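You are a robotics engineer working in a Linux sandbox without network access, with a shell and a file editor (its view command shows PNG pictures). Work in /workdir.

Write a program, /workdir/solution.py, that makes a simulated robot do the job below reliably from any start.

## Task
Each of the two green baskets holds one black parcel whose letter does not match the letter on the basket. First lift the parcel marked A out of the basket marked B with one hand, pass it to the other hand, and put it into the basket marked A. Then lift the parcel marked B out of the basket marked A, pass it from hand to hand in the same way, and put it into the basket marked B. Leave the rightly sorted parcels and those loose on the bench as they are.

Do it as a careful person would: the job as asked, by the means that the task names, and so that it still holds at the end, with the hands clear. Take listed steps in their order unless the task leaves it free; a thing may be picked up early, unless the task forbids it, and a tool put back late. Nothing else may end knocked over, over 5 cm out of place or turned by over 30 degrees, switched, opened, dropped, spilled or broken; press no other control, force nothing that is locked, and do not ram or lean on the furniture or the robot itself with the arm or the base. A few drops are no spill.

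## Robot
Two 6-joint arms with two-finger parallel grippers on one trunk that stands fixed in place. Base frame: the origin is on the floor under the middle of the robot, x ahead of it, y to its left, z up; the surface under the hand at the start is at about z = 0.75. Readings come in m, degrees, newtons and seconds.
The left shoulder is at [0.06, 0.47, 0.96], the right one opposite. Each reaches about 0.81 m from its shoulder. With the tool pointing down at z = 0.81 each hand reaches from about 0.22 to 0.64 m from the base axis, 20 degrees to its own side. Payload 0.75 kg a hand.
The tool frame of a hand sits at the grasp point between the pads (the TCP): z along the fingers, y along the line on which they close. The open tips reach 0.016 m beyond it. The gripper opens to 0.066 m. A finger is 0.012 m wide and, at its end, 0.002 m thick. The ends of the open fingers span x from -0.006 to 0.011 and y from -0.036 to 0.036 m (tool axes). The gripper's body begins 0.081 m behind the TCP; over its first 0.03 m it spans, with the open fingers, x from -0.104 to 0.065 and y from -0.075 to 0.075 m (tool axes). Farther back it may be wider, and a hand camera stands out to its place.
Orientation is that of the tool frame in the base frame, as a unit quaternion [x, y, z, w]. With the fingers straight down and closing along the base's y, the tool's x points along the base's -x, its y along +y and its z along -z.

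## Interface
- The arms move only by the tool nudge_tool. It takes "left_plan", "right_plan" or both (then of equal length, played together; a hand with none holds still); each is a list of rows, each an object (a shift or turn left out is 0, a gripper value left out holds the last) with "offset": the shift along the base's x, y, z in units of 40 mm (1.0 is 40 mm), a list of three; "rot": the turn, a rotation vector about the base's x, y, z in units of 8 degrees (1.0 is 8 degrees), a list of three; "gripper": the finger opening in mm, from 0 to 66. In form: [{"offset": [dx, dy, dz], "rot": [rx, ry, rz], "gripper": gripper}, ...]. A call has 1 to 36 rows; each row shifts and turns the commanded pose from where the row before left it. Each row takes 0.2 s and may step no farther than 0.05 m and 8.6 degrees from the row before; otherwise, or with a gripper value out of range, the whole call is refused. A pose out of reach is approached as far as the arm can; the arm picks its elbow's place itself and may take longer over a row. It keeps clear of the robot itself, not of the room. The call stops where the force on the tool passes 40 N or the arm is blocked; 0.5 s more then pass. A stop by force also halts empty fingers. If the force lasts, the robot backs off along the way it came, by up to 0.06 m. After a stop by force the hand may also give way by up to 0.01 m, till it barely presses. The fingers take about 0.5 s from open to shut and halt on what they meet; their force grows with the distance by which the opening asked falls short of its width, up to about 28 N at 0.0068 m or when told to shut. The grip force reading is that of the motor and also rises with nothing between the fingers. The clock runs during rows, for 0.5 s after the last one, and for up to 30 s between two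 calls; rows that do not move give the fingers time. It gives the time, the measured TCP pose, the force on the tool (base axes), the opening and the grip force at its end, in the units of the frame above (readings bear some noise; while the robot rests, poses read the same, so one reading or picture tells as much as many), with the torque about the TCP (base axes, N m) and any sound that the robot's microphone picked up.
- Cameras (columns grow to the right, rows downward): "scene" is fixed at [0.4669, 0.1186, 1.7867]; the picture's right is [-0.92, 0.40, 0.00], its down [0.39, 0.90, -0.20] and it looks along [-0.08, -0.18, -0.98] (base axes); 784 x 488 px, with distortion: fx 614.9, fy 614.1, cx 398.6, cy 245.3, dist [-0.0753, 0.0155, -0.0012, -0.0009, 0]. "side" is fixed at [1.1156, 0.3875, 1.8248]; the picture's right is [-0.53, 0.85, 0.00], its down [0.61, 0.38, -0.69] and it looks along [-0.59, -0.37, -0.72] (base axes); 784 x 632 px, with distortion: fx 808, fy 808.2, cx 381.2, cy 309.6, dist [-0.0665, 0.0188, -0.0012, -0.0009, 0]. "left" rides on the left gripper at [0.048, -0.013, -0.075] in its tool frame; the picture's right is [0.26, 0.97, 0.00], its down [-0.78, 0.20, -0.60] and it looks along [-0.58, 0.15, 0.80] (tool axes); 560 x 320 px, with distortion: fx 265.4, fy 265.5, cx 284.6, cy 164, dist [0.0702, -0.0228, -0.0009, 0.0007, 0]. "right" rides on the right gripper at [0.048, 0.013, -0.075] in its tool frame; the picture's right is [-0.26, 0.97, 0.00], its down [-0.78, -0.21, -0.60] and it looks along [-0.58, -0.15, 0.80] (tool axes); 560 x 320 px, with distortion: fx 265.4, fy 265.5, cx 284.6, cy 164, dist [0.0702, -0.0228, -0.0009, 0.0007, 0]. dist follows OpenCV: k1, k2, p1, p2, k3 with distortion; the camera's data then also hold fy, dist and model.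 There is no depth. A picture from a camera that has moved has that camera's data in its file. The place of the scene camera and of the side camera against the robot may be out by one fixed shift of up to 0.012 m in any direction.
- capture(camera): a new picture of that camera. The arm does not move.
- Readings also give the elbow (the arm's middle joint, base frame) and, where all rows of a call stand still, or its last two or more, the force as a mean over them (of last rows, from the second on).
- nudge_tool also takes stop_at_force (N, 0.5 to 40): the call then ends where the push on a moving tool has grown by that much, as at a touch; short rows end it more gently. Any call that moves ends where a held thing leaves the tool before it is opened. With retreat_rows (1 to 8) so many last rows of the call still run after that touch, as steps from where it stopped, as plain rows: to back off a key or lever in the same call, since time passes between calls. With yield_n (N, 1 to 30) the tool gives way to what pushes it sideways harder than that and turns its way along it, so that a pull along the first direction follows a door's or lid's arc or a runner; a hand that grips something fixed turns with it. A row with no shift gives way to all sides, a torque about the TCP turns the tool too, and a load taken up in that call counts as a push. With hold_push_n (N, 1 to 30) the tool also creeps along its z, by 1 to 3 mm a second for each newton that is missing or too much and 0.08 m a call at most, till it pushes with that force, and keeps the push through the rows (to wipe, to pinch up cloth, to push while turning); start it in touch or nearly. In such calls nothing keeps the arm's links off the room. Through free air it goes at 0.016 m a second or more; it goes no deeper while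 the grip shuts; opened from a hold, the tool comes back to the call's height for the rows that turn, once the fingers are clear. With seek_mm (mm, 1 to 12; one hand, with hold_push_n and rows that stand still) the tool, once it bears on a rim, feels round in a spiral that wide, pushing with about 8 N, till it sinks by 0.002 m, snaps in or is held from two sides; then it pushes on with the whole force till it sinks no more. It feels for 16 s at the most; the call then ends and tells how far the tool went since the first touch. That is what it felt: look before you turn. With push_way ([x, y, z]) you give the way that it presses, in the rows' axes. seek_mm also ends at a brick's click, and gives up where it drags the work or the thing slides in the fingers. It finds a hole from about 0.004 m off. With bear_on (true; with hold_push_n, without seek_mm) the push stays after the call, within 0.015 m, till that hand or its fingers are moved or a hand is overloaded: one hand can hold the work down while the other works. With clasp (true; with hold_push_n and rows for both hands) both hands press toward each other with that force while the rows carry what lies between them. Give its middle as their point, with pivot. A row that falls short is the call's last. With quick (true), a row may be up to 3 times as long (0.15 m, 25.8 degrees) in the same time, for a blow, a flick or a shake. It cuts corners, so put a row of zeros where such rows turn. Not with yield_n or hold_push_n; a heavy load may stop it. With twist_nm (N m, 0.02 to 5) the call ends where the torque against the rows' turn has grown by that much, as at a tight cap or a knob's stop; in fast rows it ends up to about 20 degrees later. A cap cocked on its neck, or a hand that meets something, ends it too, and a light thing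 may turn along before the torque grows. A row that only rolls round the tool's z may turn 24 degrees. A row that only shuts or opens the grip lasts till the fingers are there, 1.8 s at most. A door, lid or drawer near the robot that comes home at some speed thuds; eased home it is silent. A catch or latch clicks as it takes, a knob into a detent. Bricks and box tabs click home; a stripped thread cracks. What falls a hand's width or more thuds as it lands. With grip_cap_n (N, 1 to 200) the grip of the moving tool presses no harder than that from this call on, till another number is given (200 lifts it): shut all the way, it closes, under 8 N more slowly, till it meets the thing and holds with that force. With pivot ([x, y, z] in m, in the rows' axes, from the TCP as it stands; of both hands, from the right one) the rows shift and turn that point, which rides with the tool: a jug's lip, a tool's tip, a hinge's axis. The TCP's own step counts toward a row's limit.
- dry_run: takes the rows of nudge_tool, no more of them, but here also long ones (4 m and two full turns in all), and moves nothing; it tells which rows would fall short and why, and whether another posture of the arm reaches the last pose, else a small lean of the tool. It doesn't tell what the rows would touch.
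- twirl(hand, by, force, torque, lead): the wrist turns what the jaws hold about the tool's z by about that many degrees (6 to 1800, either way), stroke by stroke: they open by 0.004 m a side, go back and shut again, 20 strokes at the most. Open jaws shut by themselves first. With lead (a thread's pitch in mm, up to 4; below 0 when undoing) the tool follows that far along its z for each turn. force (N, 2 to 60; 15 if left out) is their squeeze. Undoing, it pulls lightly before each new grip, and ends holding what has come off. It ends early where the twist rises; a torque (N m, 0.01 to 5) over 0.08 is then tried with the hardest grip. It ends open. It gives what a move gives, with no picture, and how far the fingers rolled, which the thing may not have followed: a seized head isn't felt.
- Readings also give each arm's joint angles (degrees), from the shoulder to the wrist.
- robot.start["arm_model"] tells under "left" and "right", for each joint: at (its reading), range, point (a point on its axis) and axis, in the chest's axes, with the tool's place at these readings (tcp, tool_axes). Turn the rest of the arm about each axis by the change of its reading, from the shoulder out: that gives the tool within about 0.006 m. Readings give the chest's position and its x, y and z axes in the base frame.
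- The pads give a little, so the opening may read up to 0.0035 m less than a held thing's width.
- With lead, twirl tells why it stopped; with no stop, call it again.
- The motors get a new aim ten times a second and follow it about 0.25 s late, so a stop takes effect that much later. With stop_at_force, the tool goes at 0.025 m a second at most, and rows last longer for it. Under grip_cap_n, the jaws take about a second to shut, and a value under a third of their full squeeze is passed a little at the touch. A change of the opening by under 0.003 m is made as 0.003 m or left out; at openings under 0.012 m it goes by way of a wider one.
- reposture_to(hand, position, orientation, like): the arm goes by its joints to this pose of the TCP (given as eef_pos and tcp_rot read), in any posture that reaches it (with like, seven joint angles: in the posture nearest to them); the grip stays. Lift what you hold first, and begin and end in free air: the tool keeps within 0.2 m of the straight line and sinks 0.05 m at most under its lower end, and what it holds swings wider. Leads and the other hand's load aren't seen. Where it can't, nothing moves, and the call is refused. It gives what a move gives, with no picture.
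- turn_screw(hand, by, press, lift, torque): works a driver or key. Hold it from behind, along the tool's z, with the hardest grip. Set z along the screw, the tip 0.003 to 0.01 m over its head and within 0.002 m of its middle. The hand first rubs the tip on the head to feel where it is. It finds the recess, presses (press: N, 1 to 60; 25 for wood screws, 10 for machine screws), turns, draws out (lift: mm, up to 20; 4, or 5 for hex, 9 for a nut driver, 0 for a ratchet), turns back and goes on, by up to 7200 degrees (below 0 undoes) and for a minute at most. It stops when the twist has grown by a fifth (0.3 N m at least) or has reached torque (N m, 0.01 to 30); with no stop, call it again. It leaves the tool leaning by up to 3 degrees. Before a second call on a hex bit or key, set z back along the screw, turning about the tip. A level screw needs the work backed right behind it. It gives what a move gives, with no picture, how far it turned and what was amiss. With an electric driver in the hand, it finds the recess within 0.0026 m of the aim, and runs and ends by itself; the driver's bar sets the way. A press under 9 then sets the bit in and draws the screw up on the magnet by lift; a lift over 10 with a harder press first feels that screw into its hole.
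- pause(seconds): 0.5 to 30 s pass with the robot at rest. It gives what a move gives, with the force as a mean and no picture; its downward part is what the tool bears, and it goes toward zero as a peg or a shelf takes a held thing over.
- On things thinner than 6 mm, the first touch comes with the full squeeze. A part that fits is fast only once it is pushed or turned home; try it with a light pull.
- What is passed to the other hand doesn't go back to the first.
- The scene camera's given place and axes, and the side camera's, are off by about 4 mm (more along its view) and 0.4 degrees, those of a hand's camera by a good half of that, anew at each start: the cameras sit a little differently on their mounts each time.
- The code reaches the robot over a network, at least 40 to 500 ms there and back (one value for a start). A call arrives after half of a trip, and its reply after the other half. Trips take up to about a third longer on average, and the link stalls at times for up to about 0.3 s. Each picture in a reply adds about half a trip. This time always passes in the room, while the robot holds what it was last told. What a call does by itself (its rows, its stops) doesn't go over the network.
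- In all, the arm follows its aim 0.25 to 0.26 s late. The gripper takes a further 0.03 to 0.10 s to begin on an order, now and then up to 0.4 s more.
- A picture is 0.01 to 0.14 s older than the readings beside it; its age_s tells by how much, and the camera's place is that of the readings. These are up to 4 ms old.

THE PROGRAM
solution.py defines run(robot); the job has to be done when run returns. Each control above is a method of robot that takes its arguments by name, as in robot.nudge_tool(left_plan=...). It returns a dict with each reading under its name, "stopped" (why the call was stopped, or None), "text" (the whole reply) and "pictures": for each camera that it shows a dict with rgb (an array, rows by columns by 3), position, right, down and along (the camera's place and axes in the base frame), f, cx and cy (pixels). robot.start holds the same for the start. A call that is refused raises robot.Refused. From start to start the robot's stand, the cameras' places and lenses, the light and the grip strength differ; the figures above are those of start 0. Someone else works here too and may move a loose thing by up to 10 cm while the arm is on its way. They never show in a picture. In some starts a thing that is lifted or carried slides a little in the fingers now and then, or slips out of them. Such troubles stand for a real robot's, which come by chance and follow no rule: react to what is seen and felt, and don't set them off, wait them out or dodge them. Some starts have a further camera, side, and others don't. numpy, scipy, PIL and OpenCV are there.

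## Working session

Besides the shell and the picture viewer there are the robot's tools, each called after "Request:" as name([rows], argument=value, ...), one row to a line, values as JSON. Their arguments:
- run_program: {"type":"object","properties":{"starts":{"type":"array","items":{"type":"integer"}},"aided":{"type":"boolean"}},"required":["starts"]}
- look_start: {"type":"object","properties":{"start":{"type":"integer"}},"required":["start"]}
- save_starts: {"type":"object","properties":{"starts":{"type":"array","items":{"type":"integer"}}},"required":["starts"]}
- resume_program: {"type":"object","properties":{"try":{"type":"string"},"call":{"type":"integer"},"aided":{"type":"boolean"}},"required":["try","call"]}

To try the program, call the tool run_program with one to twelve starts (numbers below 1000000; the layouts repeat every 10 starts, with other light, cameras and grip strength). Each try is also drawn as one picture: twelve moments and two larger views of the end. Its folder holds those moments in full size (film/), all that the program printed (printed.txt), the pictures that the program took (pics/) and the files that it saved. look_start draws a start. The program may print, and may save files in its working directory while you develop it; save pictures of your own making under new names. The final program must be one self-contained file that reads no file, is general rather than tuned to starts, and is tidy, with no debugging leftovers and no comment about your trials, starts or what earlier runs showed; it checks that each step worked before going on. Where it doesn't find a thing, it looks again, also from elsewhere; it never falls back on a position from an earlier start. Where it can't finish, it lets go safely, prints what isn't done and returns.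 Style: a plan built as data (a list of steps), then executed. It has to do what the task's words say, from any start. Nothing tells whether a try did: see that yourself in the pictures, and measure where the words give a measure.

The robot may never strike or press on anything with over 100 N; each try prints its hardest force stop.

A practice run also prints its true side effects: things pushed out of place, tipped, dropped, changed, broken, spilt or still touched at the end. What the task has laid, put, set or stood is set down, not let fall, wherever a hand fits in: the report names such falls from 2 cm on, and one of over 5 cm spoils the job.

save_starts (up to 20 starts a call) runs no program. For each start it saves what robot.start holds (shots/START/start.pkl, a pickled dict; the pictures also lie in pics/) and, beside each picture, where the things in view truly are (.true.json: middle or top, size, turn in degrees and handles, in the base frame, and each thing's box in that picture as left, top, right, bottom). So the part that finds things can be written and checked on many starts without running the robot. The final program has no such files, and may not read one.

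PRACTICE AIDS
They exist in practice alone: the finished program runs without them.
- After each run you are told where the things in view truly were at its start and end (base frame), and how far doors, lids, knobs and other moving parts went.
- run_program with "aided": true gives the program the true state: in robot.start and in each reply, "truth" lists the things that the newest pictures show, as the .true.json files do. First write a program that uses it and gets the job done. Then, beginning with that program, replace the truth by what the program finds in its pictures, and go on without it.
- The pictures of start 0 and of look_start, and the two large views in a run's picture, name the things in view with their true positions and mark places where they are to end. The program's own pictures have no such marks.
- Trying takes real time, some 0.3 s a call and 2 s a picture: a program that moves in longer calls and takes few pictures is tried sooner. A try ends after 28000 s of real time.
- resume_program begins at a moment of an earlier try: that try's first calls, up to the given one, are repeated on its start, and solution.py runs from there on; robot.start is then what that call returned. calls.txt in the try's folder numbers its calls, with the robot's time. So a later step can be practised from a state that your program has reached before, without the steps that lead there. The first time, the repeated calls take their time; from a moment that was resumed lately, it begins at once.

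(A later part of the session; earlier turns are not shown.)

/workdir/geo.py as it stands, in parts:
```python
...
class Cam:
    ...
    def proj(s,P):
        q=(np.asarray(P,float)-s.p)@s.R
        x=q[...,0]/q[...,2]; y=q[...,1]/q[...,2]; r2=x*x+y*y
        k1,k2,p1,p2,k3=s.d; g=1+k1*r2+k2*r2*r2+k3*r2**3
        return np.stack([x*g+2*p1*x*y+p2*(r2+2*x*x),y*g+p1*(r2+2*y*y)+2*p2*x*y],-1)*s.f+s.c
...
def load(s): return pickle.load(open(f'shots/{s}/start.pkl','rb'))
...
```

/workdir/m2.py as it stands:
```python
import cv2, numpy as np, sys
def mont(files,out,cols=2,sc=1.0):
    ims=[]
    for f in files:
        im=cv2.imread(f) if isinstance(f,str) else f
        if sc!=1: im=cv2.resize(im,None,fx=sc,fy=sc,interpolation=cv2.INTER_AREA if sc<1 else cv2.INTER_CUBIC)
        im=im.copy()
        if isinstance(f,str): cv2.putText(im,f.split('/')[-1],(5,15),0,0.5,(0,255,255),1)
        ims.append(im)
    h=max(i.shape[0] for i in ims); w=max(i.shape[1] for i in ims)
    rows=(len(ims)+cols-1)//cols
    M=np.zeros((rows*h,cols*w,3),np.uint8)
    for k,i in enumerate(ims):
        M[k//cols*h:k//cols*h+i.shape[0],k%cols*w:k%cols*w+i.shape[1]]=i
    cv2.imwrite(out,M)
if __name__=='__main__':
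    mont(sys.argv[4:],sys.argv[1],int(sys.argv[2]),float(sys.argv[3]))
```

View /workdir/view/a.png

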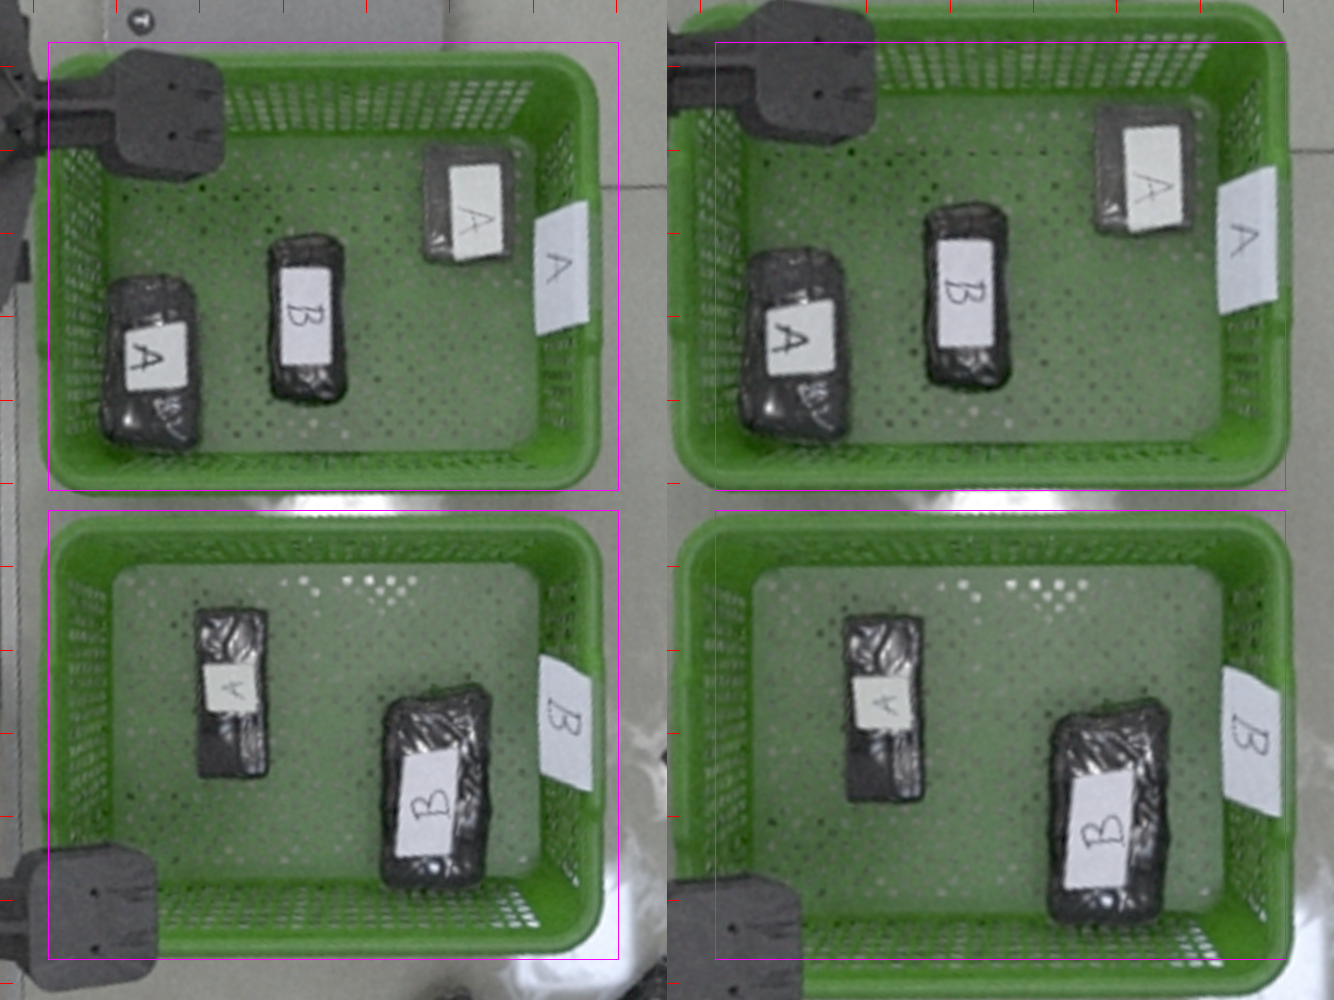

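```bash
cd /workdir; cat > ov.py <<'E'
from geo import *
def boxedges(t):
    c=np.array(t['centre']); s=np.array(t['size'])/2; R=Rot.from_euler('z',t['yaw'],degrees=True).as_matrix()
    out=[]
    for z in ((1,) if t['name']=='basket' else (1,-1)):
        P=np.array([[-1,-1,z],[1,-1,z],[1,1,z],[-1,1,z],[-1,-1,z]])*s
        for a,b in zip(P[:-1],P[1:]): out.append(np.linspace(a,b,20)@R.T+c)
    return out
def overlay(c,tr):
    im=(255*(c.rgb[:,:,::-1]/255.)**0.7).astype(np.uint8).copy()
    for t in tr:
        if 'size' not in t: continue
        for e in boxedges(t):
            q=(e-c.p)@c.R; ok=(q[:,2]>0.02)&(np.hypot(q[:,0],q[:,1])<1.5*q[:,2])
            if ok.sum()>1: cv2.polylines(im,[c.proj(e[ok]).round().astype(np.int32)],False,(255,0,255),1)
    return im
E
python3 - <<'E'
from ov import *
from m2 import mont
L=pickle.load(open('runs/004_start5/log.pkl','rb')); tr=L[0]['r']['truth']
ims=[overlay(Cam(L[i]['r']['pictures'][h]),tr) for i,h in ((1,'left'),(3,'left'),(4,'left'),(1,'right'),(3,'right'),(4,'right'),(-3,'left'),(-2,'left'),(-1,'right'))]
mont(ims,'view/a.png',3,1)
E
```

```text
(no output)
```

View /workdir/view/a.png

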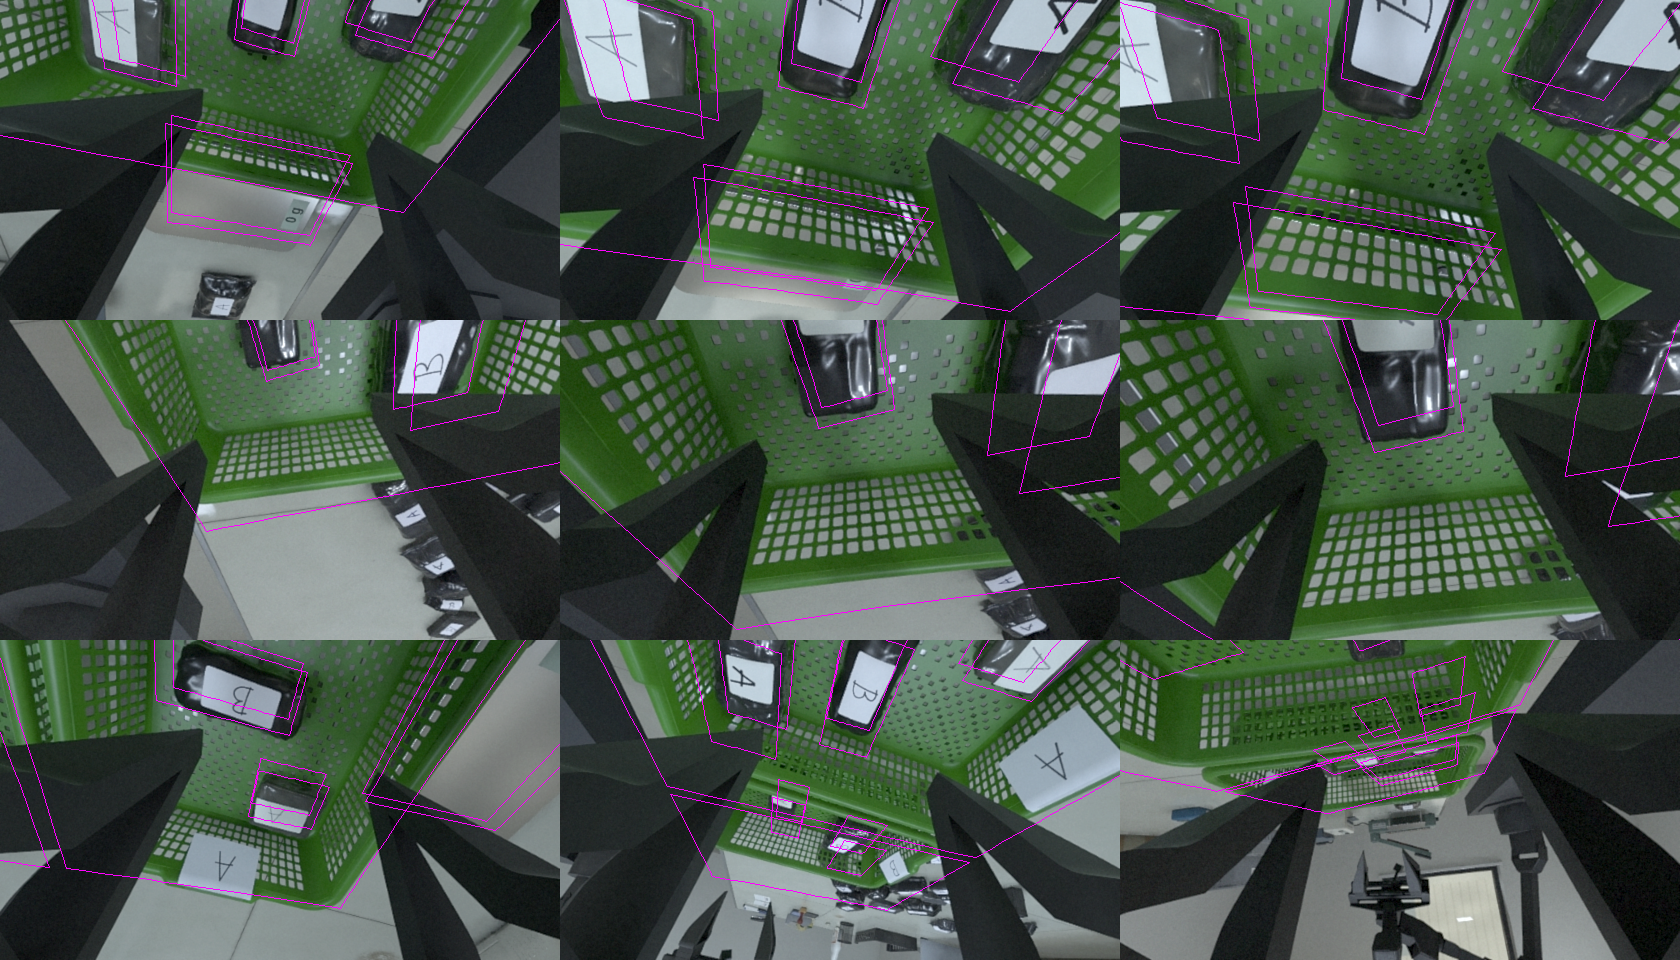

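```bash
cd /workdir; cat > motion_dev.py <<'E'
import numpy as np, pickle, cv2
from scipy.spatial.transform import Rotation
HANDS=('left','right')
def turn(v): return Rotation.from_rotvec(v).as_matrix()
def turn_of(R): return Rotation.from_matrix(R).as_rotvec()
FRICTION=np.radians([0.19,1.15,0.42,0.18,0.26,0.26])
class Arm:
    def __init__(s,start,h):
        s.name=h
        m=start['arm_model'][h]; C=np.array(start['chest axes'],float).T; o=np.array(start['chest position'],float)
        s.idx=[i for i,r in enumerate(m['range']) if r[1]>r[0]]
        s.q0=np.radians(np.array(m['at'])[s.idx]); s.pt=np.array(m['point'])[s.idx]@C.T+o
        ax=np.array(m['axis'])[s.idx]@C.T; s.ax=ax/np.linalg.norm(ax,axis=1)[:,None]
        s.p0=C@m['tcp']+o; s.R0=Rotation.from_matrix(C@np.array(m['tool_axes']).T).as_matrix()
        s.slack=np.zeros(6); s.read(start)
    def fk(s,q):
        R=np.eye(3); t=np.zeros(3); A=[];P=[]
        for a,p,Q in zip(s.ax,s.pt,turn(s.ax*(q-s.q0)[:,None])):
            A.append(R@a); P.append(R@p+t); t=t+R@(p-Q@p); R=R@Q
        p=R@s.p0+t; A=np.array(A); P=np.array(P)
        return p,R@s.R0,np.vstack([np.cross(A,p-P).T,A.T])
    def ik(s,p,R,q):
        q=q.copy()
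        for _ in range(30):
            pp,RR,J=s.fk(q); e=np.r_[p-pp,turn_of(R@RR.T)]
            if np.abs(e).max()<1e-5: break
            q+=np.linalg.solve(J.T@J+1e-5*np.eye(6),J.T@e)
        return q
    def read(s,r):
        h=s.name
        s.p=np.array(r[h+'_eef_pos']); s.R=Rotation.from_quat(r[h+'_tcp_rot']).as_matrix()
        s.q=s.ik(s.p,s.R,np.radians(np.array(r[h+'_joint angles'])[s.idx])); s.opening=r[h+'_opening']; s.force=np.array(r[h+'_force'])
    def rows(s,path):
        q=s.q; slack=s.slack.copy(); p0,R0,_=s.fk(q+slack); out=[]; anchor=q.copy()
        for p,R in path:
            q=s.ik(p,R,q); d=q-anchor; m=np.abs(d)>np.radians(0.12)
            slack[m]=np.sign(d[m])*FRICTION[m]; anchor[m]=q[m]
            p1,R1,_=s.fk(q+slack)
            out.append(dict(offset=list((p1-p0)/0.04),rot=list(np.degrees(turn_of(R1@R0.T))/8))); p0,R0=p1,R1
        s.aim=q+slack; s.aim_slack=slack
        return out
    def after(s,r,moved):
        q=s.q; s.read(r)
        aim=s.aim if moved else q+s.slack
        s.slack=np.clip(aim-s.q,-FRICTION,FRICTION)
        if moved:
            m=(s.q-q)*np.sign(s.aim_slack)>np.radians(0.4)
            s.slack[m]=s.aim_slack[m]
class Bot:
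    def __init__(s,robot):
        s.robot=robot; s.r=robot.start; s.arms={h:Arm(s.r,h) for h in HANDS}; s.log=[('start',s.r)]
    def move(s,goals,step=0.02,tag='',**kw):
        n=2
        for h,(p,R) in goals.items():
            a=s.arms[h]; n=max(n,int(np.ceil(np.linalg.norm(p-a.p)/step)),int(np.ceil(np.degrees(np.linalg.norm(turn_of(R@a.R.T)))/6)))
        plans={}
        for h,(p,R) in goals.items():
            a=s.arms[h]; v=turn_of(R@a.R.T)
            plans[h+'_plan']=a.rows([(a.p+(p-a.p)*t,turn(v*t)@a.R) for t in np.arange(1,n+1)/n])
        r=s.call(plans,tag,goals,**kw)
        for h,(p,R) in goals.items():
            a=s.arms[h]; print('  ',tag,h,'err',np.round((a.p-p)*1000,1),np.round(np.degrees(turn_of(a.R@R.T)),1),'F',a.force,'open',a.opening,r['stopped'] or '',[k for k in r if 'reach' in k or 'sound' in k])
        return r
    def call(s,plans,tag,moved=(),**kw):
        r=s.r=s.robot.nudge_tool(**plans,**kw); s.log.append((tag,r))
        for h,a in s.arms.items(): a.after(r,h in moved)
        return r
    def grip(s,h,mm,**kw):
        r=s.call({h+'_plan':[dict(gripper=mm)]*2},'grip',**kw); print('   grip',h,mm,r[h+'_opening'],r[h+'_grip_force'],r['stopped'] or '')
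    def snap(s,tag,*cams):
        for c in cams:
            q=s.robot.capture(camera=c); s.log.append((tag+':'+c,{**s.r,**q}))
def tool(h,tilt,yaw=0,flip=False):
    s=1 if h=='right' else -1
    x=np.array([0,s*(-1 if flip else 1),0.]); z=np.array([0,0,-1.])
    return turn([0,0,np.radians(yaw)])@turn([np.radians(s*tilt),0,0])@np.c_[x,np.cross(z,x),z]
E
cat motion_dev.py - > solution.py <<'E'
def run(robot):
    b=Bot(robot)
    def tr(name):
        return [t for t in b.r['truth'] if t['name'].startswith(name)][0]
    def rep(tag,name):
        t=tr(name); print(tag,t['centre'],t['yaw'],t['tilt'],t['foot_top_z'],'t',b.r['time_s'])
    bas=sorted([np.array(t['centre']) for t in b.r['truth'] if t['name']=='basket'],key=lambda c:c[1])
    try:
      for name,g,rc,dest in (('11 by 5 by 3','right','left',bas[1]+[0.075,-0.04,0]),('11 by 5 by 4','left','right',bas[0]+[-0.05,0.03,0])):
        sg=1 if g=='left' else -1
        Y=np.array([0,sg,0.]); Z=np.array([0,0,1.])
        b.move({h:(np.array([0.40,s*0.22,0.98]),tool(h,0,s*-90)) for h,s in (('left',1),('right',-1))},tag='home')
        c=np.array(tr(name)['centre']); G=c+0.032*Y+0.004*Z
        b.move({g:(G+0.15*Z,tool(g,0)),rc:(np.array([0.40,-sg*0.18,0.98]),tool(rc,45,0,True))},tag='above')
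        b.snap('above','scene'); b.r=b.log[-1][1]; rep('before',name); c=np.array(tr(name)['centre']); G=c+0.032*Y+0.004*Z
        b.move({g:(G+0.05*Z,tool(g,0))},tag='pre'); b.snap('pre',g)
        b.move({g:(G+0.03*Z,tool(g,0))},tag='pre2')
        b.move({g:(G,tool(g,0))},step=0.01,tag='at'); b.snap('at',g); rep('at',name)
        b.grip(g,0); rep('gripped',name); b.snap('gripped',g)
        b.move({g:(G+0.14*Z,tool(g,0))},step=0.015,tag='lift'); rep('lifted',name)
        H=np.array([0.41,sg*0.09,0.92])
        b.move({g:(H+0.032*Y,tool(g,0))},step=0.015,tag='hand'); rep('hand',name); b.snap('hand',g)
        c=np.array(tr(name)['centre']); Rr=tool(rc,45,0,True); P=c-0.034*Y
        b.move({rc:(P-0.10*Rr[:,2],Rr)},tag='rpre'); b.snap('rpre',rc,'scene')
        b.move({rc:(P-0.05*Rr[:,2],Rr)},tag='rpre'); b.snap('rpre2',rc)
        b.move({rc:(P,Rr)},step=0.01,tag='rat'); b.snap('rat',rc,'side','scene'); rep('rat',name)
        b.grip(rc,0); rep('both',name); b.grip(g,66); rep('passed',name); b.snap('passed',rc)
        a=b.arms[g]; b.move({g:(a.p+0.06*Y+0.03*Z,a.R)},tag='away'); rep('away',name); b.snap('away',rc)
        b.move({g:(np.array([0.40,sg*0.25,0.98]),tool(g,0,sg*-90))},tag='away')
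        D=np.array([dest[0],dest[1],0.754+tr(name)['size'][2]/2])-0.034*Y; Rp=tool(rc,20,0,True)
        b.move({rc:(D+0.17*Z,Rp)},step=0.015,tag='over'); rep('over',name); b.snap('over',rc)
        for dz in (0.06,0.04,0.03,0.02,0.01,0.0,-0.008):
            b.move({rc:(D+dz*Z,Rp)},step=0.01,tag='down'); rep('down',name)
        b.snap('down',rc,'side')
        b.grip(rc,66); rep('released',name)
        b.move({rc:(D+0.17*Z,Rp)},step=0.015,tag='up'); rep('up',name)
    finally:
        pickle.dump(b.log,open('log.pkl','wb'))
E
```

```text
(no output)
```

Request:
run_program(starts=[5], aided=true)

```text
start 5: the program ran to its end; ended at 102 s after 82 calls; force stops 3, the hardest at 41 N; side effects: basket b was pushed out of place; basket a was pushed out of place; parcel was dropped, not set down; 11 by 5 by 3 cm boxed parcel was let fall 7 cm into its place; picture: runs/005_start5/film.png
truly, at the start (base frame, m): 11 by 5 by 3 cm boxed parcel middle [0.37, -0.13, 0.77], turned -90.0 degrees; basket middle [0.43, 0.13, 0.799], turned -90.0 degrees; 11 by 5 by 4 cm bundled parcel middle [0.42, 0.11, 0.775], turned -90.0 degrees; basket middle [0.43, -0.151, 0.8], turned -90.0 degrees; 11 by 7 by 5 cm bundled parcel middle [0.321, 0.081, 0.778], turned -91.0 degrees; parcel scale tare button middle [0.314, 0.305, 0.769], slid to -0.0 (shut 0.0, open 0.002); 8 by 6 by 3 cm boxed parcel middle [0.525, 0.185, 0.767], turned -90.0 degrees; parcel scale middle [0.4, 0.36, 0.759], turned -90.0 degrees; 13 by 7 by 5 cm bundled parcel middle [0.5, -0.192, 0.778], turned -92.0 degrees
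truly, at the end (base frame, m): 11 by 5 by 3 cm boxed parcel middle [0.439, -0.211, 0.77], turned -61.0 degrees; basket middle [0.458, 0.068, 0.799], turned -90.0 degrees; 11 by 5 by 4 cm bundled parcel middle [0.372, -0.14, 0.806], turned -80.0 degrees; basket middle [0.433, -0.217, 0.8], turned -89.0 degrees; 11 by 7 by 5 cm bundled parcel middle [0.349, 0.014, 0.778], turned -85.0 degrees; 13 by 7 by 5 cm bundled parcel middle [0.517, -0.254, 0.778], turned -99.0 degrees; parcel scale tare button middle [0.314, 0.305, 0.769], slid to -0.0 (shut 0.0, open 0.002); parcel scale middle [0.4, 0.36, 0.759], turned -90.0 degrees; 8 by 6 by 3 cm boxed parcel middle [0.558, -0.001, 0.767], turned -91.0 degrees; 13 by 6 by 4 cm bundled parcel middle [0.526, -0.394, 0.772], turned -62.0 degrees; 8 by 6 by 2 cm boxed parcel middle [0.692, -0.184, 0.761], turned -56.0 degrees; 11 by 7 by 3 cm soft parcel middle [0.632, -0.364, 0.763], turned -133.0 degrees; unsealed soft mailer middle [0.37, 0.618, 0.765], turned -90.0 degrees; label printer print key middle [0.602, 0.6, 0.833], slid to -0.0 (shut 0.0, open 0.002)
truly, parts that move: parcel scale tare button slides from 0 (shut) to 2 (open) mm: -0 at the start, -0 to -0 on the way, -0 at the end; label printer print key slides from 0 (shut) to 2 (open) mm: -0 at the start, -0 to -0 on the way, -0 at the end
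open 0.0498  []
lifted [0.448, 0.011, 0.912] -91.0 0 [0.891, 0.933] t 67.1
   hand left err [ -1.8   2.4 -19.4] [ 1.6  1.6 -0.2] F [ 15.5 -16.7  -1.9] open 0.0498  []
hand [0.406, 0.092, 0.896] -90.0 2 [0.873, 0.919] t 69.3
   rpre right err [ 0.2  0.1 -9. ] [-0.7  0.5  0.2] F [-10.8 -11.   -0.6] open 0.0657  []
   rpre right err [-0.3  0.5 -0.6] [-0.2  0.1 -0.1] F [-11.4 -12.8   0.8] open 0.0657  []
   rat right err [ 1.6 -2.8 -0.6] [-0.1 -0.1 -0.1] F [-10.9 -13.4   1.3] open 0.066  []
rat [0.406, 0.092, 0.895] -90.0 3 [0.871, 0.919] t 75.0
   grip right 0 0.0492 33.0 
both [0.403, 0.091, 0.895] -91.0 3 [0.871, 0.919] t 76.6
   grip left 66 0.066 0.2 
passed [0.398, 0.094, 0.895] -90.0 3 [0.871, 0.919] t 77.8
   away left err [ 2.9 -0.2  4.3] [-0.5 -0.5  0.2] F [ 14.3 -11.9   0.1] open 0.066  []
away [0.396, 0.093, 0.893] -90.0 3 [0.869, 0.917] t 79.4
   away left err [-1.6  0.2  2.2] [-0.1  2.4  0.3] F [ 14.  -10.    0.1] open 0.066  []
   over right err [-3.7  3.1  6.4] [0.4 0.6 0.5] F [11.8 10.  -3. ] open 0.0492  []
over [0.375, -0.121, 0.94] -90.0 23 [0.899, 0.982] t 86.9
   down right err [ 0.5 -4.1  0.2] [ 0.5 -0.1 -0.1] F [2.6 0.8 7.8] open 0.0479  []
down [0.371, -0.131, 0.851] -78.0 27 [0.806, 0.896] t 90.0
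   down right err [-1.6  1.5 -1.2] [-0.4  0.   0.3] F [-8.2 -9.7  5.1] open 0.0475  []
down [0.369, -0.134, 0.84] -75.0 44 [0.786, 0.894] t 91.3
   down right err [ 0.2 -0.1  0.8] [-0.1 -0.3 -0.1] F [1.4 1.  6.3] open 0.0472  []
down [0.371, -0.137, 0.834] -74.0 48 [0.779, 0.888] t 92.3
   down right err [ 2.7  2.4 10.5] [ 0.8 -0.9 -0.2] F [-9.  -7.4 20.3] open 0.0472  []
down [0.372, -0.135, 0.834] -73.0 49 [0.779, 0.888] t 93.3
   down right err [ 2.7  7.3 14.1] [ 1.8 -1.3  0.4] F [-10.8  -5.5  30.4] open 0.0465  []
down [0.37, -0.134, 0.832] -68.0 52 [0.773, 0.89] t 94.5
   down right err [ 3.2  8.2 19. ] [ 1.4 -1.9  0.9] F [-3.4 -2.5  0.4] open 0.0452 stopped in row 3 (right hand): the force on the tool passed its limit at 40 N (the readings are from after the stop); the commanded pose is now the measured one []
down [0.369, -0.134, 0.83] -66.0 53 [0.771, 0.89] t 95.7
   down right err [ 1.5  2.7 10. ] [ 1.  -0.5 -0.2] F [-0.4 -0.5  7.6] open 0.0449  []
down [0.369, -0.14, 0.814] -69.0 54 [0.754, 0.873] t 96.9
   grip right 66 0.0657 0.1 
released [0.363, -0.14, 0.807] -65.0 57 [0.745, 0.868] t 98.6
   up right err [ 2.9  1.3 -1.4] [ 0.1 -0.2 -0. ] F [ 0.  -0.4 -7.8] open 0.066  []
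up [0.372, -0.14, 0.806] -80.0 60 [0.748, 0.863] t 101.6
```

```bash
cd /workdir; head -62 runs/005_start5/printed.txt | cut -c1-220
```

```text
   home left err [-1.4  0.8 -5. ] [ 0.5  0.8 -0.1] F [-0.4 -2.1  5.3] open 0.066  []
   home right err [-1.1 -2.4 -5.5] [-0.5  0.9  0.2] F [0.8 1.3 5.2] open 0.066  []
   above right err [-3.6 -3.7 -3. ] [-3.4  0.3 -0.1] F [ -8.6 -10.1  -0.6] open 0.066  []
   above left err [ 0.3 -0.1 -0.5] [-0.4  2.5 -0.8] F [-13.6   4.5  -2.1] open 0.066  []
before [0.37, -0.13, 0.77] -90.0 0 [0.754, 0.787] t 6.5
   pre right err [-1.2  0.7  4.5] [ 0.2 -0.4 -0.2] F [1.1 1.8 5. ] open 0.066  []
   pre2 right err [ 1.  -0.7 -1.1] [ 0.3  0.  -0.1] F [1.7 2.2 4.6] open 0.066  []
   at right err [-1.3 -0.1  1. ] [ 0.   0.2 -0.2] F [1.6 0.5 5. ] open 0.066  []
at [0.37, -0.13, 0.77] -90.0 0 [0.754, 0.787] t 10.6
   grip right 0 0.0485 33.1 
gripped [0.369, -0.13, 0.77] -90.0 0 [0.754, 0.787] t 12.5
   lift right err [  3.8   4.2 -21.9] [ 0.4 -0.2  0. ] F [4.8 3.7 1.9] open 0.0 stopped in row 9 (right hand): the held thing left the tool; the commanded pose is now the measured one []
lifted [0.424, -0.123, 0.77] -55.0 180 [0.754, 0.787] t 15.4
   hand right err [ -3.5  -2.4 -16.6] [-1.2  1.2  0. ] F [-12.4 -11.2  -1.3] open 0.0  []
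hand [0.424, -0.123, 0.77] -55.0 180 [0.754, 0.787] t 16.8
   rpre left err [ 0.5 -1.1  2.2] [-0.3 -0.6 -0.4] F [-10.2  12.3   8.8] open 0.066  []
   rpre left err [ 3.4 -0.8 13.4] [-0.9  0.3  1. ] F [-13.4  19.8  19.9] open 0.0653  []
   rat left err [11.  12.5 50.7] [-3.3  0.3  2.5] F [ 14.8 -16.4  -1.8] open 0.066 stopped in row 5 (left hand): the force on the tool passed its limit at 40 N (the readings are from after the stop); the commanded pose i
rat [0.433, -0.19, 0.77] -53.0 180 [0.754, 0.787] t 23.2
   grip left 0 0.0 26.4 
both [0.433, -0.19, 0.77] -53.0 180 [0.754, 0.787] t 25.0
   grip right 66 0.0657 0.1 
passed [0.433, -0.19, 0.77] -53.0 180 [0.754, 0.787] t 26.4
   away right err [2.6 3.1 7. ] [ 0.8 -0.8 -0.2] F [11.8 10.8 -1.5] open 0.0657  []
away [0.433, -0.19, 0.77] -53.0 180 [0.754, 0.787] t 27.9
   away right err [-3.7 -0.2  3.8] [-0.2  2.1  0.1] F [13.3 10.1  2.1] open 0.0657  []
   over left err [3.4 0.2 9.4] [-0.3  0.5 -0.6] F [-2.8  0.8 -9. ] open 0.0  []
over [0.433, -0.19, 0.77] -53.0 180 [0.754, 0.787] t 36.1
   down left err [-5.1  0.1  1.6] [-0.  -0.1 -0.5] F [ 5.1 -1.3  5.8] open 0.0  []
down [0.433, -0.19, 0.77] -53.0 180 [0.754, 0.787] t 39.2
   down left err [1.3 0.2 0.9] [-0.2 -0.3  0.1] F [-3.1  2.   3.6] open 0.0  []
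down [0.433, -0.19, 0.77] -53.0 180 [0.754, 0.787] t 40.4
   down left err [-0.7  0.7 -1.2] [0.  0.3 0. ] F [ 4.1 -2.5  4.5] open 0.0  []
down [0.433, -0.19, 0.77] -53.0 180 [0.754, 0.787] t 41.4
   down left err [-1.7  1.6  1.1] [0.3 0.5 0.2] F [-4.   2.2  7. ] open 0.0  []
down [0.433, -0.19, 0.77] -53.0 180 [0.754, 0.787] t 42.4
   down left err [ 3.6 -1.2 12.5] [-0.7 -0.7  0.9] F [-5.1  3.9 18.5] open 0.0  []
down [0.433, -0.19, 0.77] -53.0 180 [0.754, 0.787] t 43.4
   down left err [ 7.  -3.3 23.3] [-1.6 -1.7  0.9] F [-13.5   8.8  34.3] open 0.0  []
down [0.433, -0.19, 0.77] -53.0 180 [0.754, 0.787] t 44.6
   down left err [ 8.  -4.6 32.1] [-1.8 -2.1  0.9] F [-6.5  3.1  2.6] open 0.0 stopped in row 3 (left hand): the force on the tool passed its limit at 41 N (the readings are from after the stop); the commanded pose is no
down [0.433, -0.19, 0.77] -53.0 180 [0.754, 0.787] t 45.7
   grip left 66 0.066 0.1 
released [0.433, -0.19, 0.77] -53.0 180 [0.754, 0.787] t 47.4
   up left err [ 3.7 -0.8  5.3] [-0.  -0.3  0.4] F [-2.9  1.2 -9.3] open 0.066  []
up [0.433, -0.19, 0.77] -53.0 180 [0.754, 0.787] t 50.2
   home left err [2.5 0.  8.4] [ 2.2  0.  -0.8] F [15.  -9.7  1.2] open 0.066  []
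   home right err [  1.6   2.7 -10.5] [-0.3  0.7  0.2] F [-8.6 -7.5 -2. ] open 0.0657  []
   above left err [-0.7 -1.3 -6.1] [2.1 0.  0.3] F [ 0.8 -0.7  2.2] open 0.066  []
   above right err [-0.3  0.9  0. ] [0.4 2.  0.7] F [-12.4  -2.7  -1.1] open 0.0657  []
before [0.449, 0.014, 0.775] -90.0 0 [0.754, 0.796] t 58.4
   pre left err [-3.3  5.7 -2.1] [0.6 0.4 0.2] F [ 3.3 -5.7  5.6] open 0.066  []
   pre2 left err [ 1.1  0.7 -1. ] [ 0.2  0.  -0.2] F [-18.5  19.7   2.4] open 0.066  []
   at left err [0.4 0.2 1. ] [-0.2  0.   0.2] F [ 5.5 -5.2  5.2] open 0.066  []
at [0.449, 0.014, 0.775] -90.0 0 [0.754, 0.796] t 62.4
   grip left 0 0.0498 33.4 
gripped [0.448, 0.014, 0.775] -89.0 0 [0.754, 0.796] t 64.3
   lift left err [ 2.9 -3.9 -3.4] [0.  0.2 0.1] F [-21.   23.1  -5.6] open 0.0498  []
lifted [0.448, 0.011, 0.912] -91.0 0 [0.891, 0.933] t 67.1
   hand left err [ -1.8   2.4 -19.4] [ 1.6  1.6 -0.2] F [ 15.5 -16.7  -1.9] open 0.0498  []
hand [0.406, 0.092, 0.896] -90.0 2 [0.873, 0.919] t 69.3
   rpre right err [ 0.2  0.1 -9. ] [-0.7  0.5  0.2] F [-10.8 -11.   -0.6] open 0.0657  []
```

View /workdir/runs/005_start5/film.png

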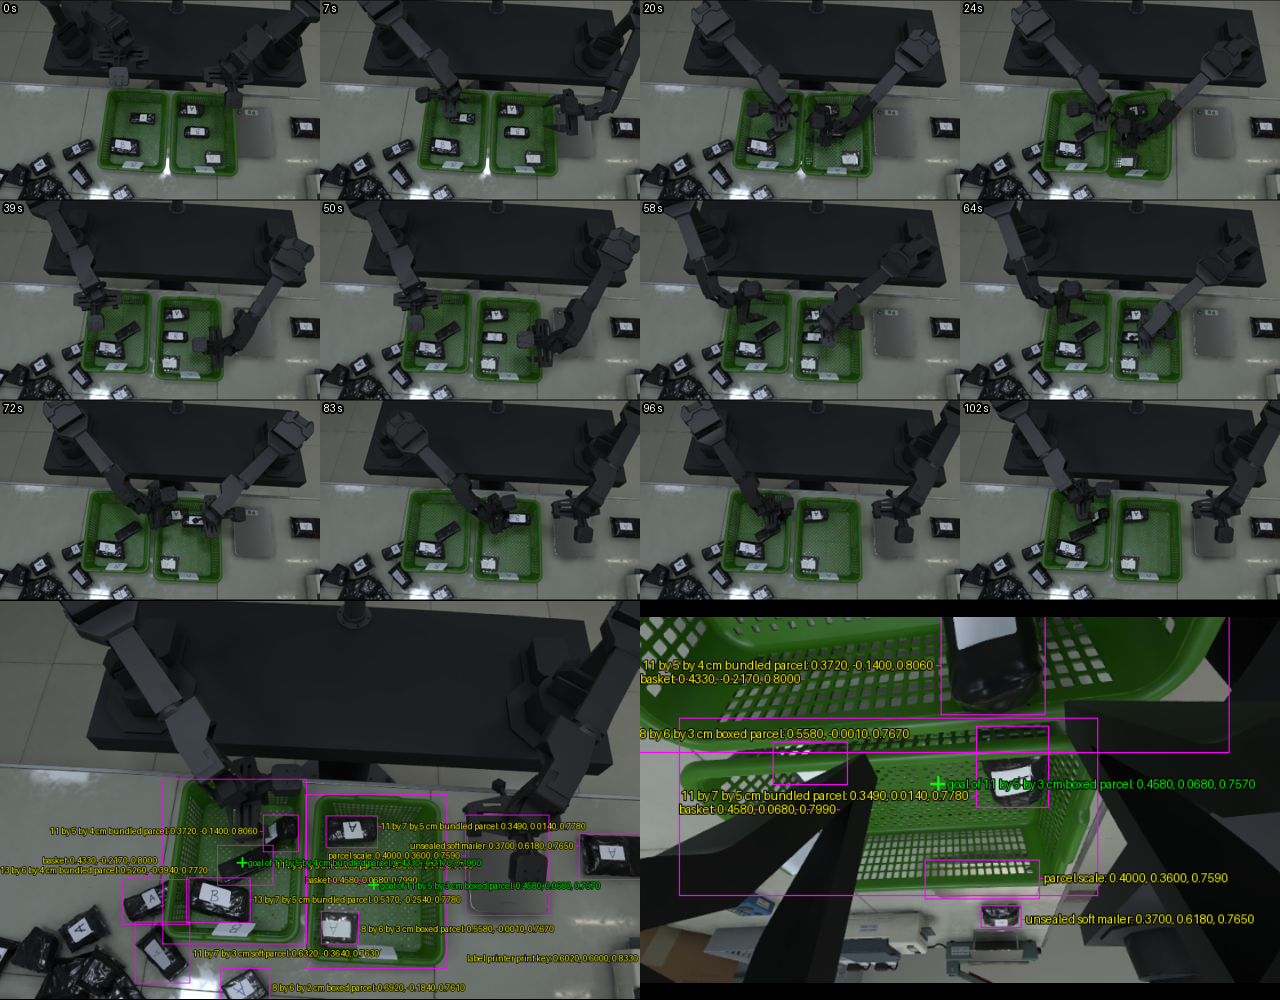

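```bash
cd /workdir; cat motion_dev.py - > solution.py <<'E'
import builtins
OUT=open('out.txt','w')
def print(*a): builtins.print(*a,file=OUT,flush=True)
class Drop(Exception): pass
def run(robot):
    b=Bot(robot)
    def tr(name):
        return [t for t in b.r['truth'] if t['name'].startswith(name)][0]
    def rep(tag,name):
        t=tr(name); print(tag,t['centre'],t['yaw'],t['tilt'],t['foot_top_z'],'t',b.r['time_s'])
        if b.r.get('stopped'): b.snap('drop','scene'); raise Drop
    bas=sorted([np.array(t['centre']) for t in b.r['truth'] if t['name']=='basket'],key=lambda c:c[1])
    for name,g,rc,dest in (('11 by 5 by 3','right','left',bas[1]+[0.075,-0.04,0]),('11 by 5 by 4','left','right',bas[0]+[-0.05,0.03,0])):
      try:
        sg=1 if g=='left' else -1
        Y=np.array([0,sg,0.]); Z=np.array([0,0,1.])
        b.grip('left',66); b.grip('right',66)
        b.move({h:(np.array([0.40,s*0.22,0.98]),tool(h,0,s*-90)) for h,s in (('left',1),('right',-1))},tag='home')
        c=np.array(tr(name)['centre']); G=c+0.032*Y+0.004*Z; rep('first',name)
        b.move({g:(G+0.15*Z,tool(g,0)),rc:(np.array([0.40,-sg*0.18,0.98]),tool(rc,45,0,True))},tag='above')
        b.snap('above','scene'); b.r=b.log[-1][1]; rep('before',name); c=np.array(tr(name)['centre']); G=c+0.032*Y+0.004*Z
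        b.move({g:(G+0.05*Z,tool(g,0))},tag='pre'); b.snap('pre',g); rep('pre',name)
        if np.linalg.norm(np.array(tr(name)['centre'])-c)>0.004: b.snap('moved','scene'); raise Drop
        b.move({g:(G+0.03*Z,tool(g,0))},tag='pre2'); rep('pre2',name)
        if np.linalg.norm(np.array(tr(name)['centre'])-c)>0.004: b.snap('moved','scene'); raise Drop
        b.move({g:(G,tool(g,0))},step=0.01,tag='at'); b.snap('at',g); rep('at',name)
        b.grip(g,0); rep('gripped',name); b.snap('gripped',g)
        b.move({g:(G+0.14*Z,tool(g,0))},step=0.015,tag='lift'); rep('lifted',name)
        H=np.array([0.41,sg*0.09,0.92])
        b.move({g:(H+0.032*Y,tool(g,0))},step=0.015,tag='hand'); rep('hand',name); b.snap('hand',g)
        c=np.array(tr(name)['centre']); Rr=tool(rc,45,0,True); P=c-0.034*Y
        b.move({rc:(P-0.10*Rr[:,2],Rr)},tag='rpre'); b.snap('rpre',rc,'scene'); rep('rpre',name)
        b.move({rc:(P-0.05*Rr[:,2],Rr)},tag='rpre'); b.snap('rpre2',rc); rep('rpre',name)
        b.move({rc:(P,Rr)},step=0.01,tag='rat'); b.snap('rat',rc,'side','scene'); rep('rat',name)
        b.grip(rc,0); rep('both',name); b.grip(g,66); rep('passed',name); b.snap('passed',rc)
        a=b.arms[g]; b.move({g:(a.p+0.06*Y+0.03*Z,a.R)},tag='away'); rep('away',name); b.snap('away',rc)
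        b.move({g:(np.array([0.40,sg*0.25,0.98]),tool(g,0,sg*-90))},tag='away'); rep('away',name)
        D=np.array([dest[0],dest[1],0.754+tr(name)['size'][2]/2])-0.034*Y; Rp=tool(rc,20,0,True)
        b.move({rc:(D+0.17*Z,Rp)},step=0.015,tag='over'); rep('over',name); b.snap('over',rc)
        for dz in (0.06,0.04,0.03,0.02,0.01,0.0,-0.008):
            b.move({rc:(D+dz*Z,Rp)},step=0.01,tag='down'); rep('down',name)
        b.snap('down',rc,'side')
        b.grip(rc,66); rep('released',name)
        b.move({rc:(D+0.17*Z,Rp)},step=0.015,tag='up'); rep('up',name)
      except Drop:
        print('DROP')
        b.move({h:(np.r_[a.p[:2],max(a.p[2],0.96)],a.R) for h,a in b.arms.items()})
    pickle.dump(b.log,open('log.pkl','wb'))
E
```

```text
(no output)
```

Request:
run_program(starts=[0,1,2,3], aided=true)

```text
start 0: the program ran to its end; ended at 68 s after 54 calls; force stops 1, the hardest at 40 N; side effects: inbound parcel is still touched; 11 by 5 by 3 cm boxed parcel was let fall 3 cm into its place; picture: runs/006_start0/film.png
truly, at the start (base frame, m): 11 by 5 by 3 cm boxed parcel middle [0.42, -0.13, 0.77], turned -90.0 degrees; basket middle [0.48, 0.13, 0.799], turned -90.0 degrees; 11 by 5 by 4 cm bundled parcel middle [0.47, 0.11, 0.775], turned -90.0 degrees; basket middle [0.48, -0.151, 0.8], turned -90.0 degrees; 11 by 7 by 5 cm bundled parcel middle [0.371, 0.081, 0.778], turned -91.0 degrees; parcel scale tare button middle [0.364, 0.305, 0.769], slid to -0.0 (shut 0.0, open 0.002); 13 by 7 by 5 cm bundled parcel middle [0.55, -0.192, 0.778], turned -92.0 degrees; 8 by 6 by 3 cm boxed parcel middle [0.575, 0.185, 0.767], turned -90.0 degrees; parcel scale middle [0.45, 0.36, 0.759], turned -90.0 degrees; 13 by 6 by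 4 cm bundled parcel middle [0.576, -0.391, 0.772], turned -62.0 degrees
truly, at the end (base frame, m): 11 by 5 by 3 cm boxed parcel middle [0.422, -0.122, 0.77], turned -90.0 degrees; basket middle [0.48, 0.13, 0.799], turned -90.0 degrees; 11 by 5 by 4 cm bundled parcel middle [0.442, -0.112, 0.973], turned -91.0 degrees; basket middle [0.48, -0.151, 0.8], turned -90.0 degrees; parcel scale tare button middle [0.364, 0.305, 0.769], slid to -0.0 (shut 0.0, open 0.002); 13 by 7 by 5 cm bundled parcel middle [0.55, -0.192, 0.778], turned -92.0 degrees; parcel scale middle [0.45, 0.36, 0.759], turned -90.0 degrees; 11 by 7 by 5 cm bundled parcel middle [0.371, 0.081, 0.778], turned -91.0 degrees; 8 by 6 by 3 cm boxed parcel middle [0.575, 0.185, 0.767], turned -90.0 degrees; 13 by 6 by 4 cm bundled parcel middle [0.576, -0.391, 0.772], turned -62.0 degrees; 8 by 6 by 2 cm boxed parcel middle [0.742, -0.184, 0.761], turned -56.0 degrees; 11 by 7 by 3 cm soft parcel middle [0.682, -0.364, 0.763], turned -133.0 degrees; unsealed soft mailer middle [0.42, 0.618, 0.765], turned -90.0 degrees
truly, parts that move: parcel scale tare button slides from 0 (shut) to 2 (open) mm: -0 at the start, -0 to -0 on the way, -0 at the end

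start 1: the program ran to its end; ended at 69 s after 58 calls; force stops 0; side effects: parcel was dropped, not set down; 11 by 5 by 3 cm boxed parcel was let fall 7 cm into its place; picture: runs/006_start1/film.png
truly, at the start (base frame, m): 11 by 5 by 3 cm boxed parcel middle [0.42, -0.18, 0.77], turned -90.0 degrees; basket middle [0.48, 0.08, 0.799], turned -90.0 degrees; 11 by 5 by 4 cm bundled parcel middle [0.47, 0.06, 0.775], turned -90.0 degrees; basket middle [0.48, -0.201, 0.8], turned -90.0 degrees; 11 by 7 by 5 cm bundled parcel middle [0.371, 0.031, 0.778], turned -91.0 degrees; parcel scale tare button middle [0.364, 0.255, 0.769], slid to -0.0 (shut 0.0, open 0.002); 13 by 7 by 5 cm bundled parcel middle [0.55, -0.242, 0.778], turned -92.0 degrees; 8 by 6 by 3 cm boxed parcel middle [0.575, 0.135, 0.767], turned -90.0 degrees; parcel scale middle [0.45, 0.31, 0.759], turned -90.0 degrees; 13 by 6 by 4 cm bundled parcel middle [0.576, -0.441, 0.772], turned -62.0 degrees
truly, at the end (base frame, m): 11 by 5 by 3 cm boxed parcel middle [0.462, -0.13, 0.77], turned -14.0 degrees; basket middle [0.48, 0.08, 0.799], turned -90.0 degrees; 11 by 5 by 4 cm bundled parcel middle [0.427, -0.183, 0.79], turned -87.0 degrees; basket middle [0.48, -0.201, 0.8], turned -90.0 degrees; 13 by 7 by 5 cm bundled parcel middle [0.55, -0.242, 0.778], turned -91.0 degrees; parcel scale tare button middle [0.364, 0.255, 0.769], slid to -0.0 (shut 0.0, open 0.002); parcel scale middle [0.45, 0.31, 0.759], turned -90.0 degrees; 11 by 7 by 5 cm bundled parcel middle [0.371, 0.031, 0.778], turned -91.0 degrees; 8 by 6 by 3 cm boxed parcel middle [0.575, 0.135, 0.767], turned -90.0 degrees; 13 by 6 by 4 cm bundled parcel middle [0.576, -0.441, 0.772], turned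 -62.0 degrees; 8 by 6 by 2 cm boxed parcel middle [0.742, -0.234, 0.761], turned -56.0 degrees; 11 by 7 by 3 cm soft parcel middle [0.682, -0.414, 0.763], turned -133.0 degrees; unsealed soft mailer middle [0.42, 0.568, 0.765], turned -90.0 degrees; label printer print key middle [0.652, 0.55, 0.833], slid to -0.0 (shut 0.0, open 0.002)
truly, parts that move: parcel scale tare button slides from 0 (shut) to 2 (open) mm: -0 at the start, -0 to -0 on the way, -0 at the end; label printer print key slides from 0 (shut) to 2 (open) mm: -0 at the start, -0 to -0 on the way, -0 at the end

start 2: the program ran to its end; ended at 106 s after 86 calls; force stops 0; side effects: none; picture: runs/006_start2/film.png
truly, at the start (base frame, m): 11 by 5 by 3 cm boxed parcel middle [0.37, -0.13, 0.77], turned -90.0 degrees; basket middle [0.43, 0.13, 0.799], turned -90.0 degrees; 11 by 5 by 4 cm bundled parcel middle [0.42, 0.11, 0.775], turned -90.0 degrees; basket middle [0.43, -0.151, 0.8], turned -90.0 degrees; 11 by 7 by 5 cm bundled parcel middle [0.321, 0.081, 0.778], turned -91.0 degrees; parcel scale tare button middle [0.314, 0.305, 0.769], slid to -0.0 (shut 0.0, open 0.002); 13 by 7 by 5 cm bundled parcel middle [0.5, -0.192, 0.778], turned -92.0 degrees; 8 by 6 by 3 cm boxed parcel middle [0.525, 0.185, 0.767], turned -90.0 degrees; parcel scale middle [0.4, 0.36, 0.759], turned -90.0 degrees; 13 by 6 by 4 cm bundled parcel middle [0.526, -0.391, 0.772], turned -62.0 degrees
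truly, at the end (base frame, m): 11 by 5 by 3 cm boxed parcel middle [0.507, 0.09, 0.77], turned -87.0 degrees; basket middle [0.441, 0.128, 0.799], turned -90.0 degrees; 11 by 5 by 4 cm bundled parcel middle [0.379, -0.119, 0.775], turned -91.0 degrees; basket middle [0.43, -0.151, 0.8], turned -90.0 degrees; 13 by 7 by 5 cm bundled parcel middle [0.5, -0.192, 0.778], turned -92.0 degrees; parcel scale tare button middle [0.314, 0.305, 0.769], slid to -0.0 (shut 0.0, open 0.002); parcel scale middle [0.4, 0.36, 0.759], turned -90.0 degrees; 8 by 6 by 3 cm boxed parcel middle [0.534, 0.184, 0.767], turned -90.0 degrees; 11 by 7 by 5 cm bundled parcel middle [0.33, 0.081, 0.778], turned -89.0 degrees; 13 by 6 by 4 cm bundled parcel middle [0.526, -0.391, 0.772], turned -62.0 degrees; 8 by 6 by 2 cm boxed parcel middle [0.692, -0.184, 0.761], turned -56.0 degrees; 11 by 7 by 3 cm soft parcel middle [0.632, -0.364, 0.763], turned -133.0 degrees; unsealed soft mailer middle [0.37, 0.618, 0.765], turned -90.0 degrees
truly, parts that move: parcel scale tare button slides from 0 (shut) to 2 (open) mm: -0 at the start, -0 to -0 on the way, -0 at the end

start 3: the program ran to its end; ended at 69 s after 55 calls; force stops 1, the hardest at 40 N; side effects: inbound parcel is still touched; 11 by 5 by 3 cm boxed parcel was let fall 2 cm into its place; picture: runs/006_start3/film.png
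truly, at the start (base frame, m): 11 by 5 by 3 cm boxed parcel middle [0.42, -0.13, 0.77], turned -90.0 degrees; basket middle [0.48, 0.13, 0.799], turned -90.0 degrees; 11 by 5 by 4 cm bundled parcel middle [0.47, 0.11, 0.775], turned -90.0 degrees; basket middle [0.48, -0.151, 0.8], turned -90.0 degrees; 11 by 7 by 5 cm bundled parcel middle [0.371, 0.081, 0.778], turned -91.0 degrees; parcel scale tare button middle [0.364, 0.305, 0.769], slid to -0.0 (shut 0.0, open 0.002); 13 by 7 by 5 cm bundled parcel middle [0.55, -0.192, 0.778], turned -92.0 degrees; 8 by 6 by 3 cm boxed parcel middle [0.575, 0.185, 0.767], turned -90.0 degrees; parcel scale middle [0.45, 0.36, 0.759], turned -90.0 degrees; 13 by 6 by 4 cm bundled parcel middle [0.576, -0.391, 0.772], turned -62.0 degrees
truly, at the end (base frame, m): 11 by 5 by 3 cm boxed parcel middle [0.421, -0.118, 0.77], turned -87.0 degrees; basket middle [0.48, 0.13, 0.799], turned -90.0 degrees; 11 by 5 by 4 cm bundled parcel middle [0.442, -0.112, 0.967], turned -88.0 degrees; basket middle [0.48, -0.151, 0.8], turned -90.0 degrees; 13 by 7 by 5 cm bundled parcel middle [0.55, -0.191, 0.778], turned -92.0 degrees; parcel scale tare button middle [0.364, 0.305, 0.769], slid to -0.0 (shut 0.0, open 0.002); parcel scale middle [0.45, 0.36, 0.759], turned -90.0 degrees; 11 by 7 by 5 cm bundled parcel middle [0.371, 0.081, 0.778], turned -91.0 degrees; 8 by 6 by 3 cm boxed parcel middle [0.575, 0.185, 0.767], turned -90.0 degrees; 13 by 6 by 4 cm bundled parcel middle [0.576, -0.391, 0.772], turned -62.0 degrees; 8 by 6 by 2 cm boxed parcel middle [0.742, -0.184, 0.761], turned -56.0 degrees; 11 by 7 by 3 cm soft parcel middle [0.682, -0.364, 0.763], turned -133.0 degrees; unsealed soft mailer middle [0.42, 0.618, 0.765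], turned -90.0 degrees
truly, parts that move: parcel scale tare button slides from 0 (shut) to 2 (open) mm: -0 at the start, -0 to -0 on the way, -0 at the end
```

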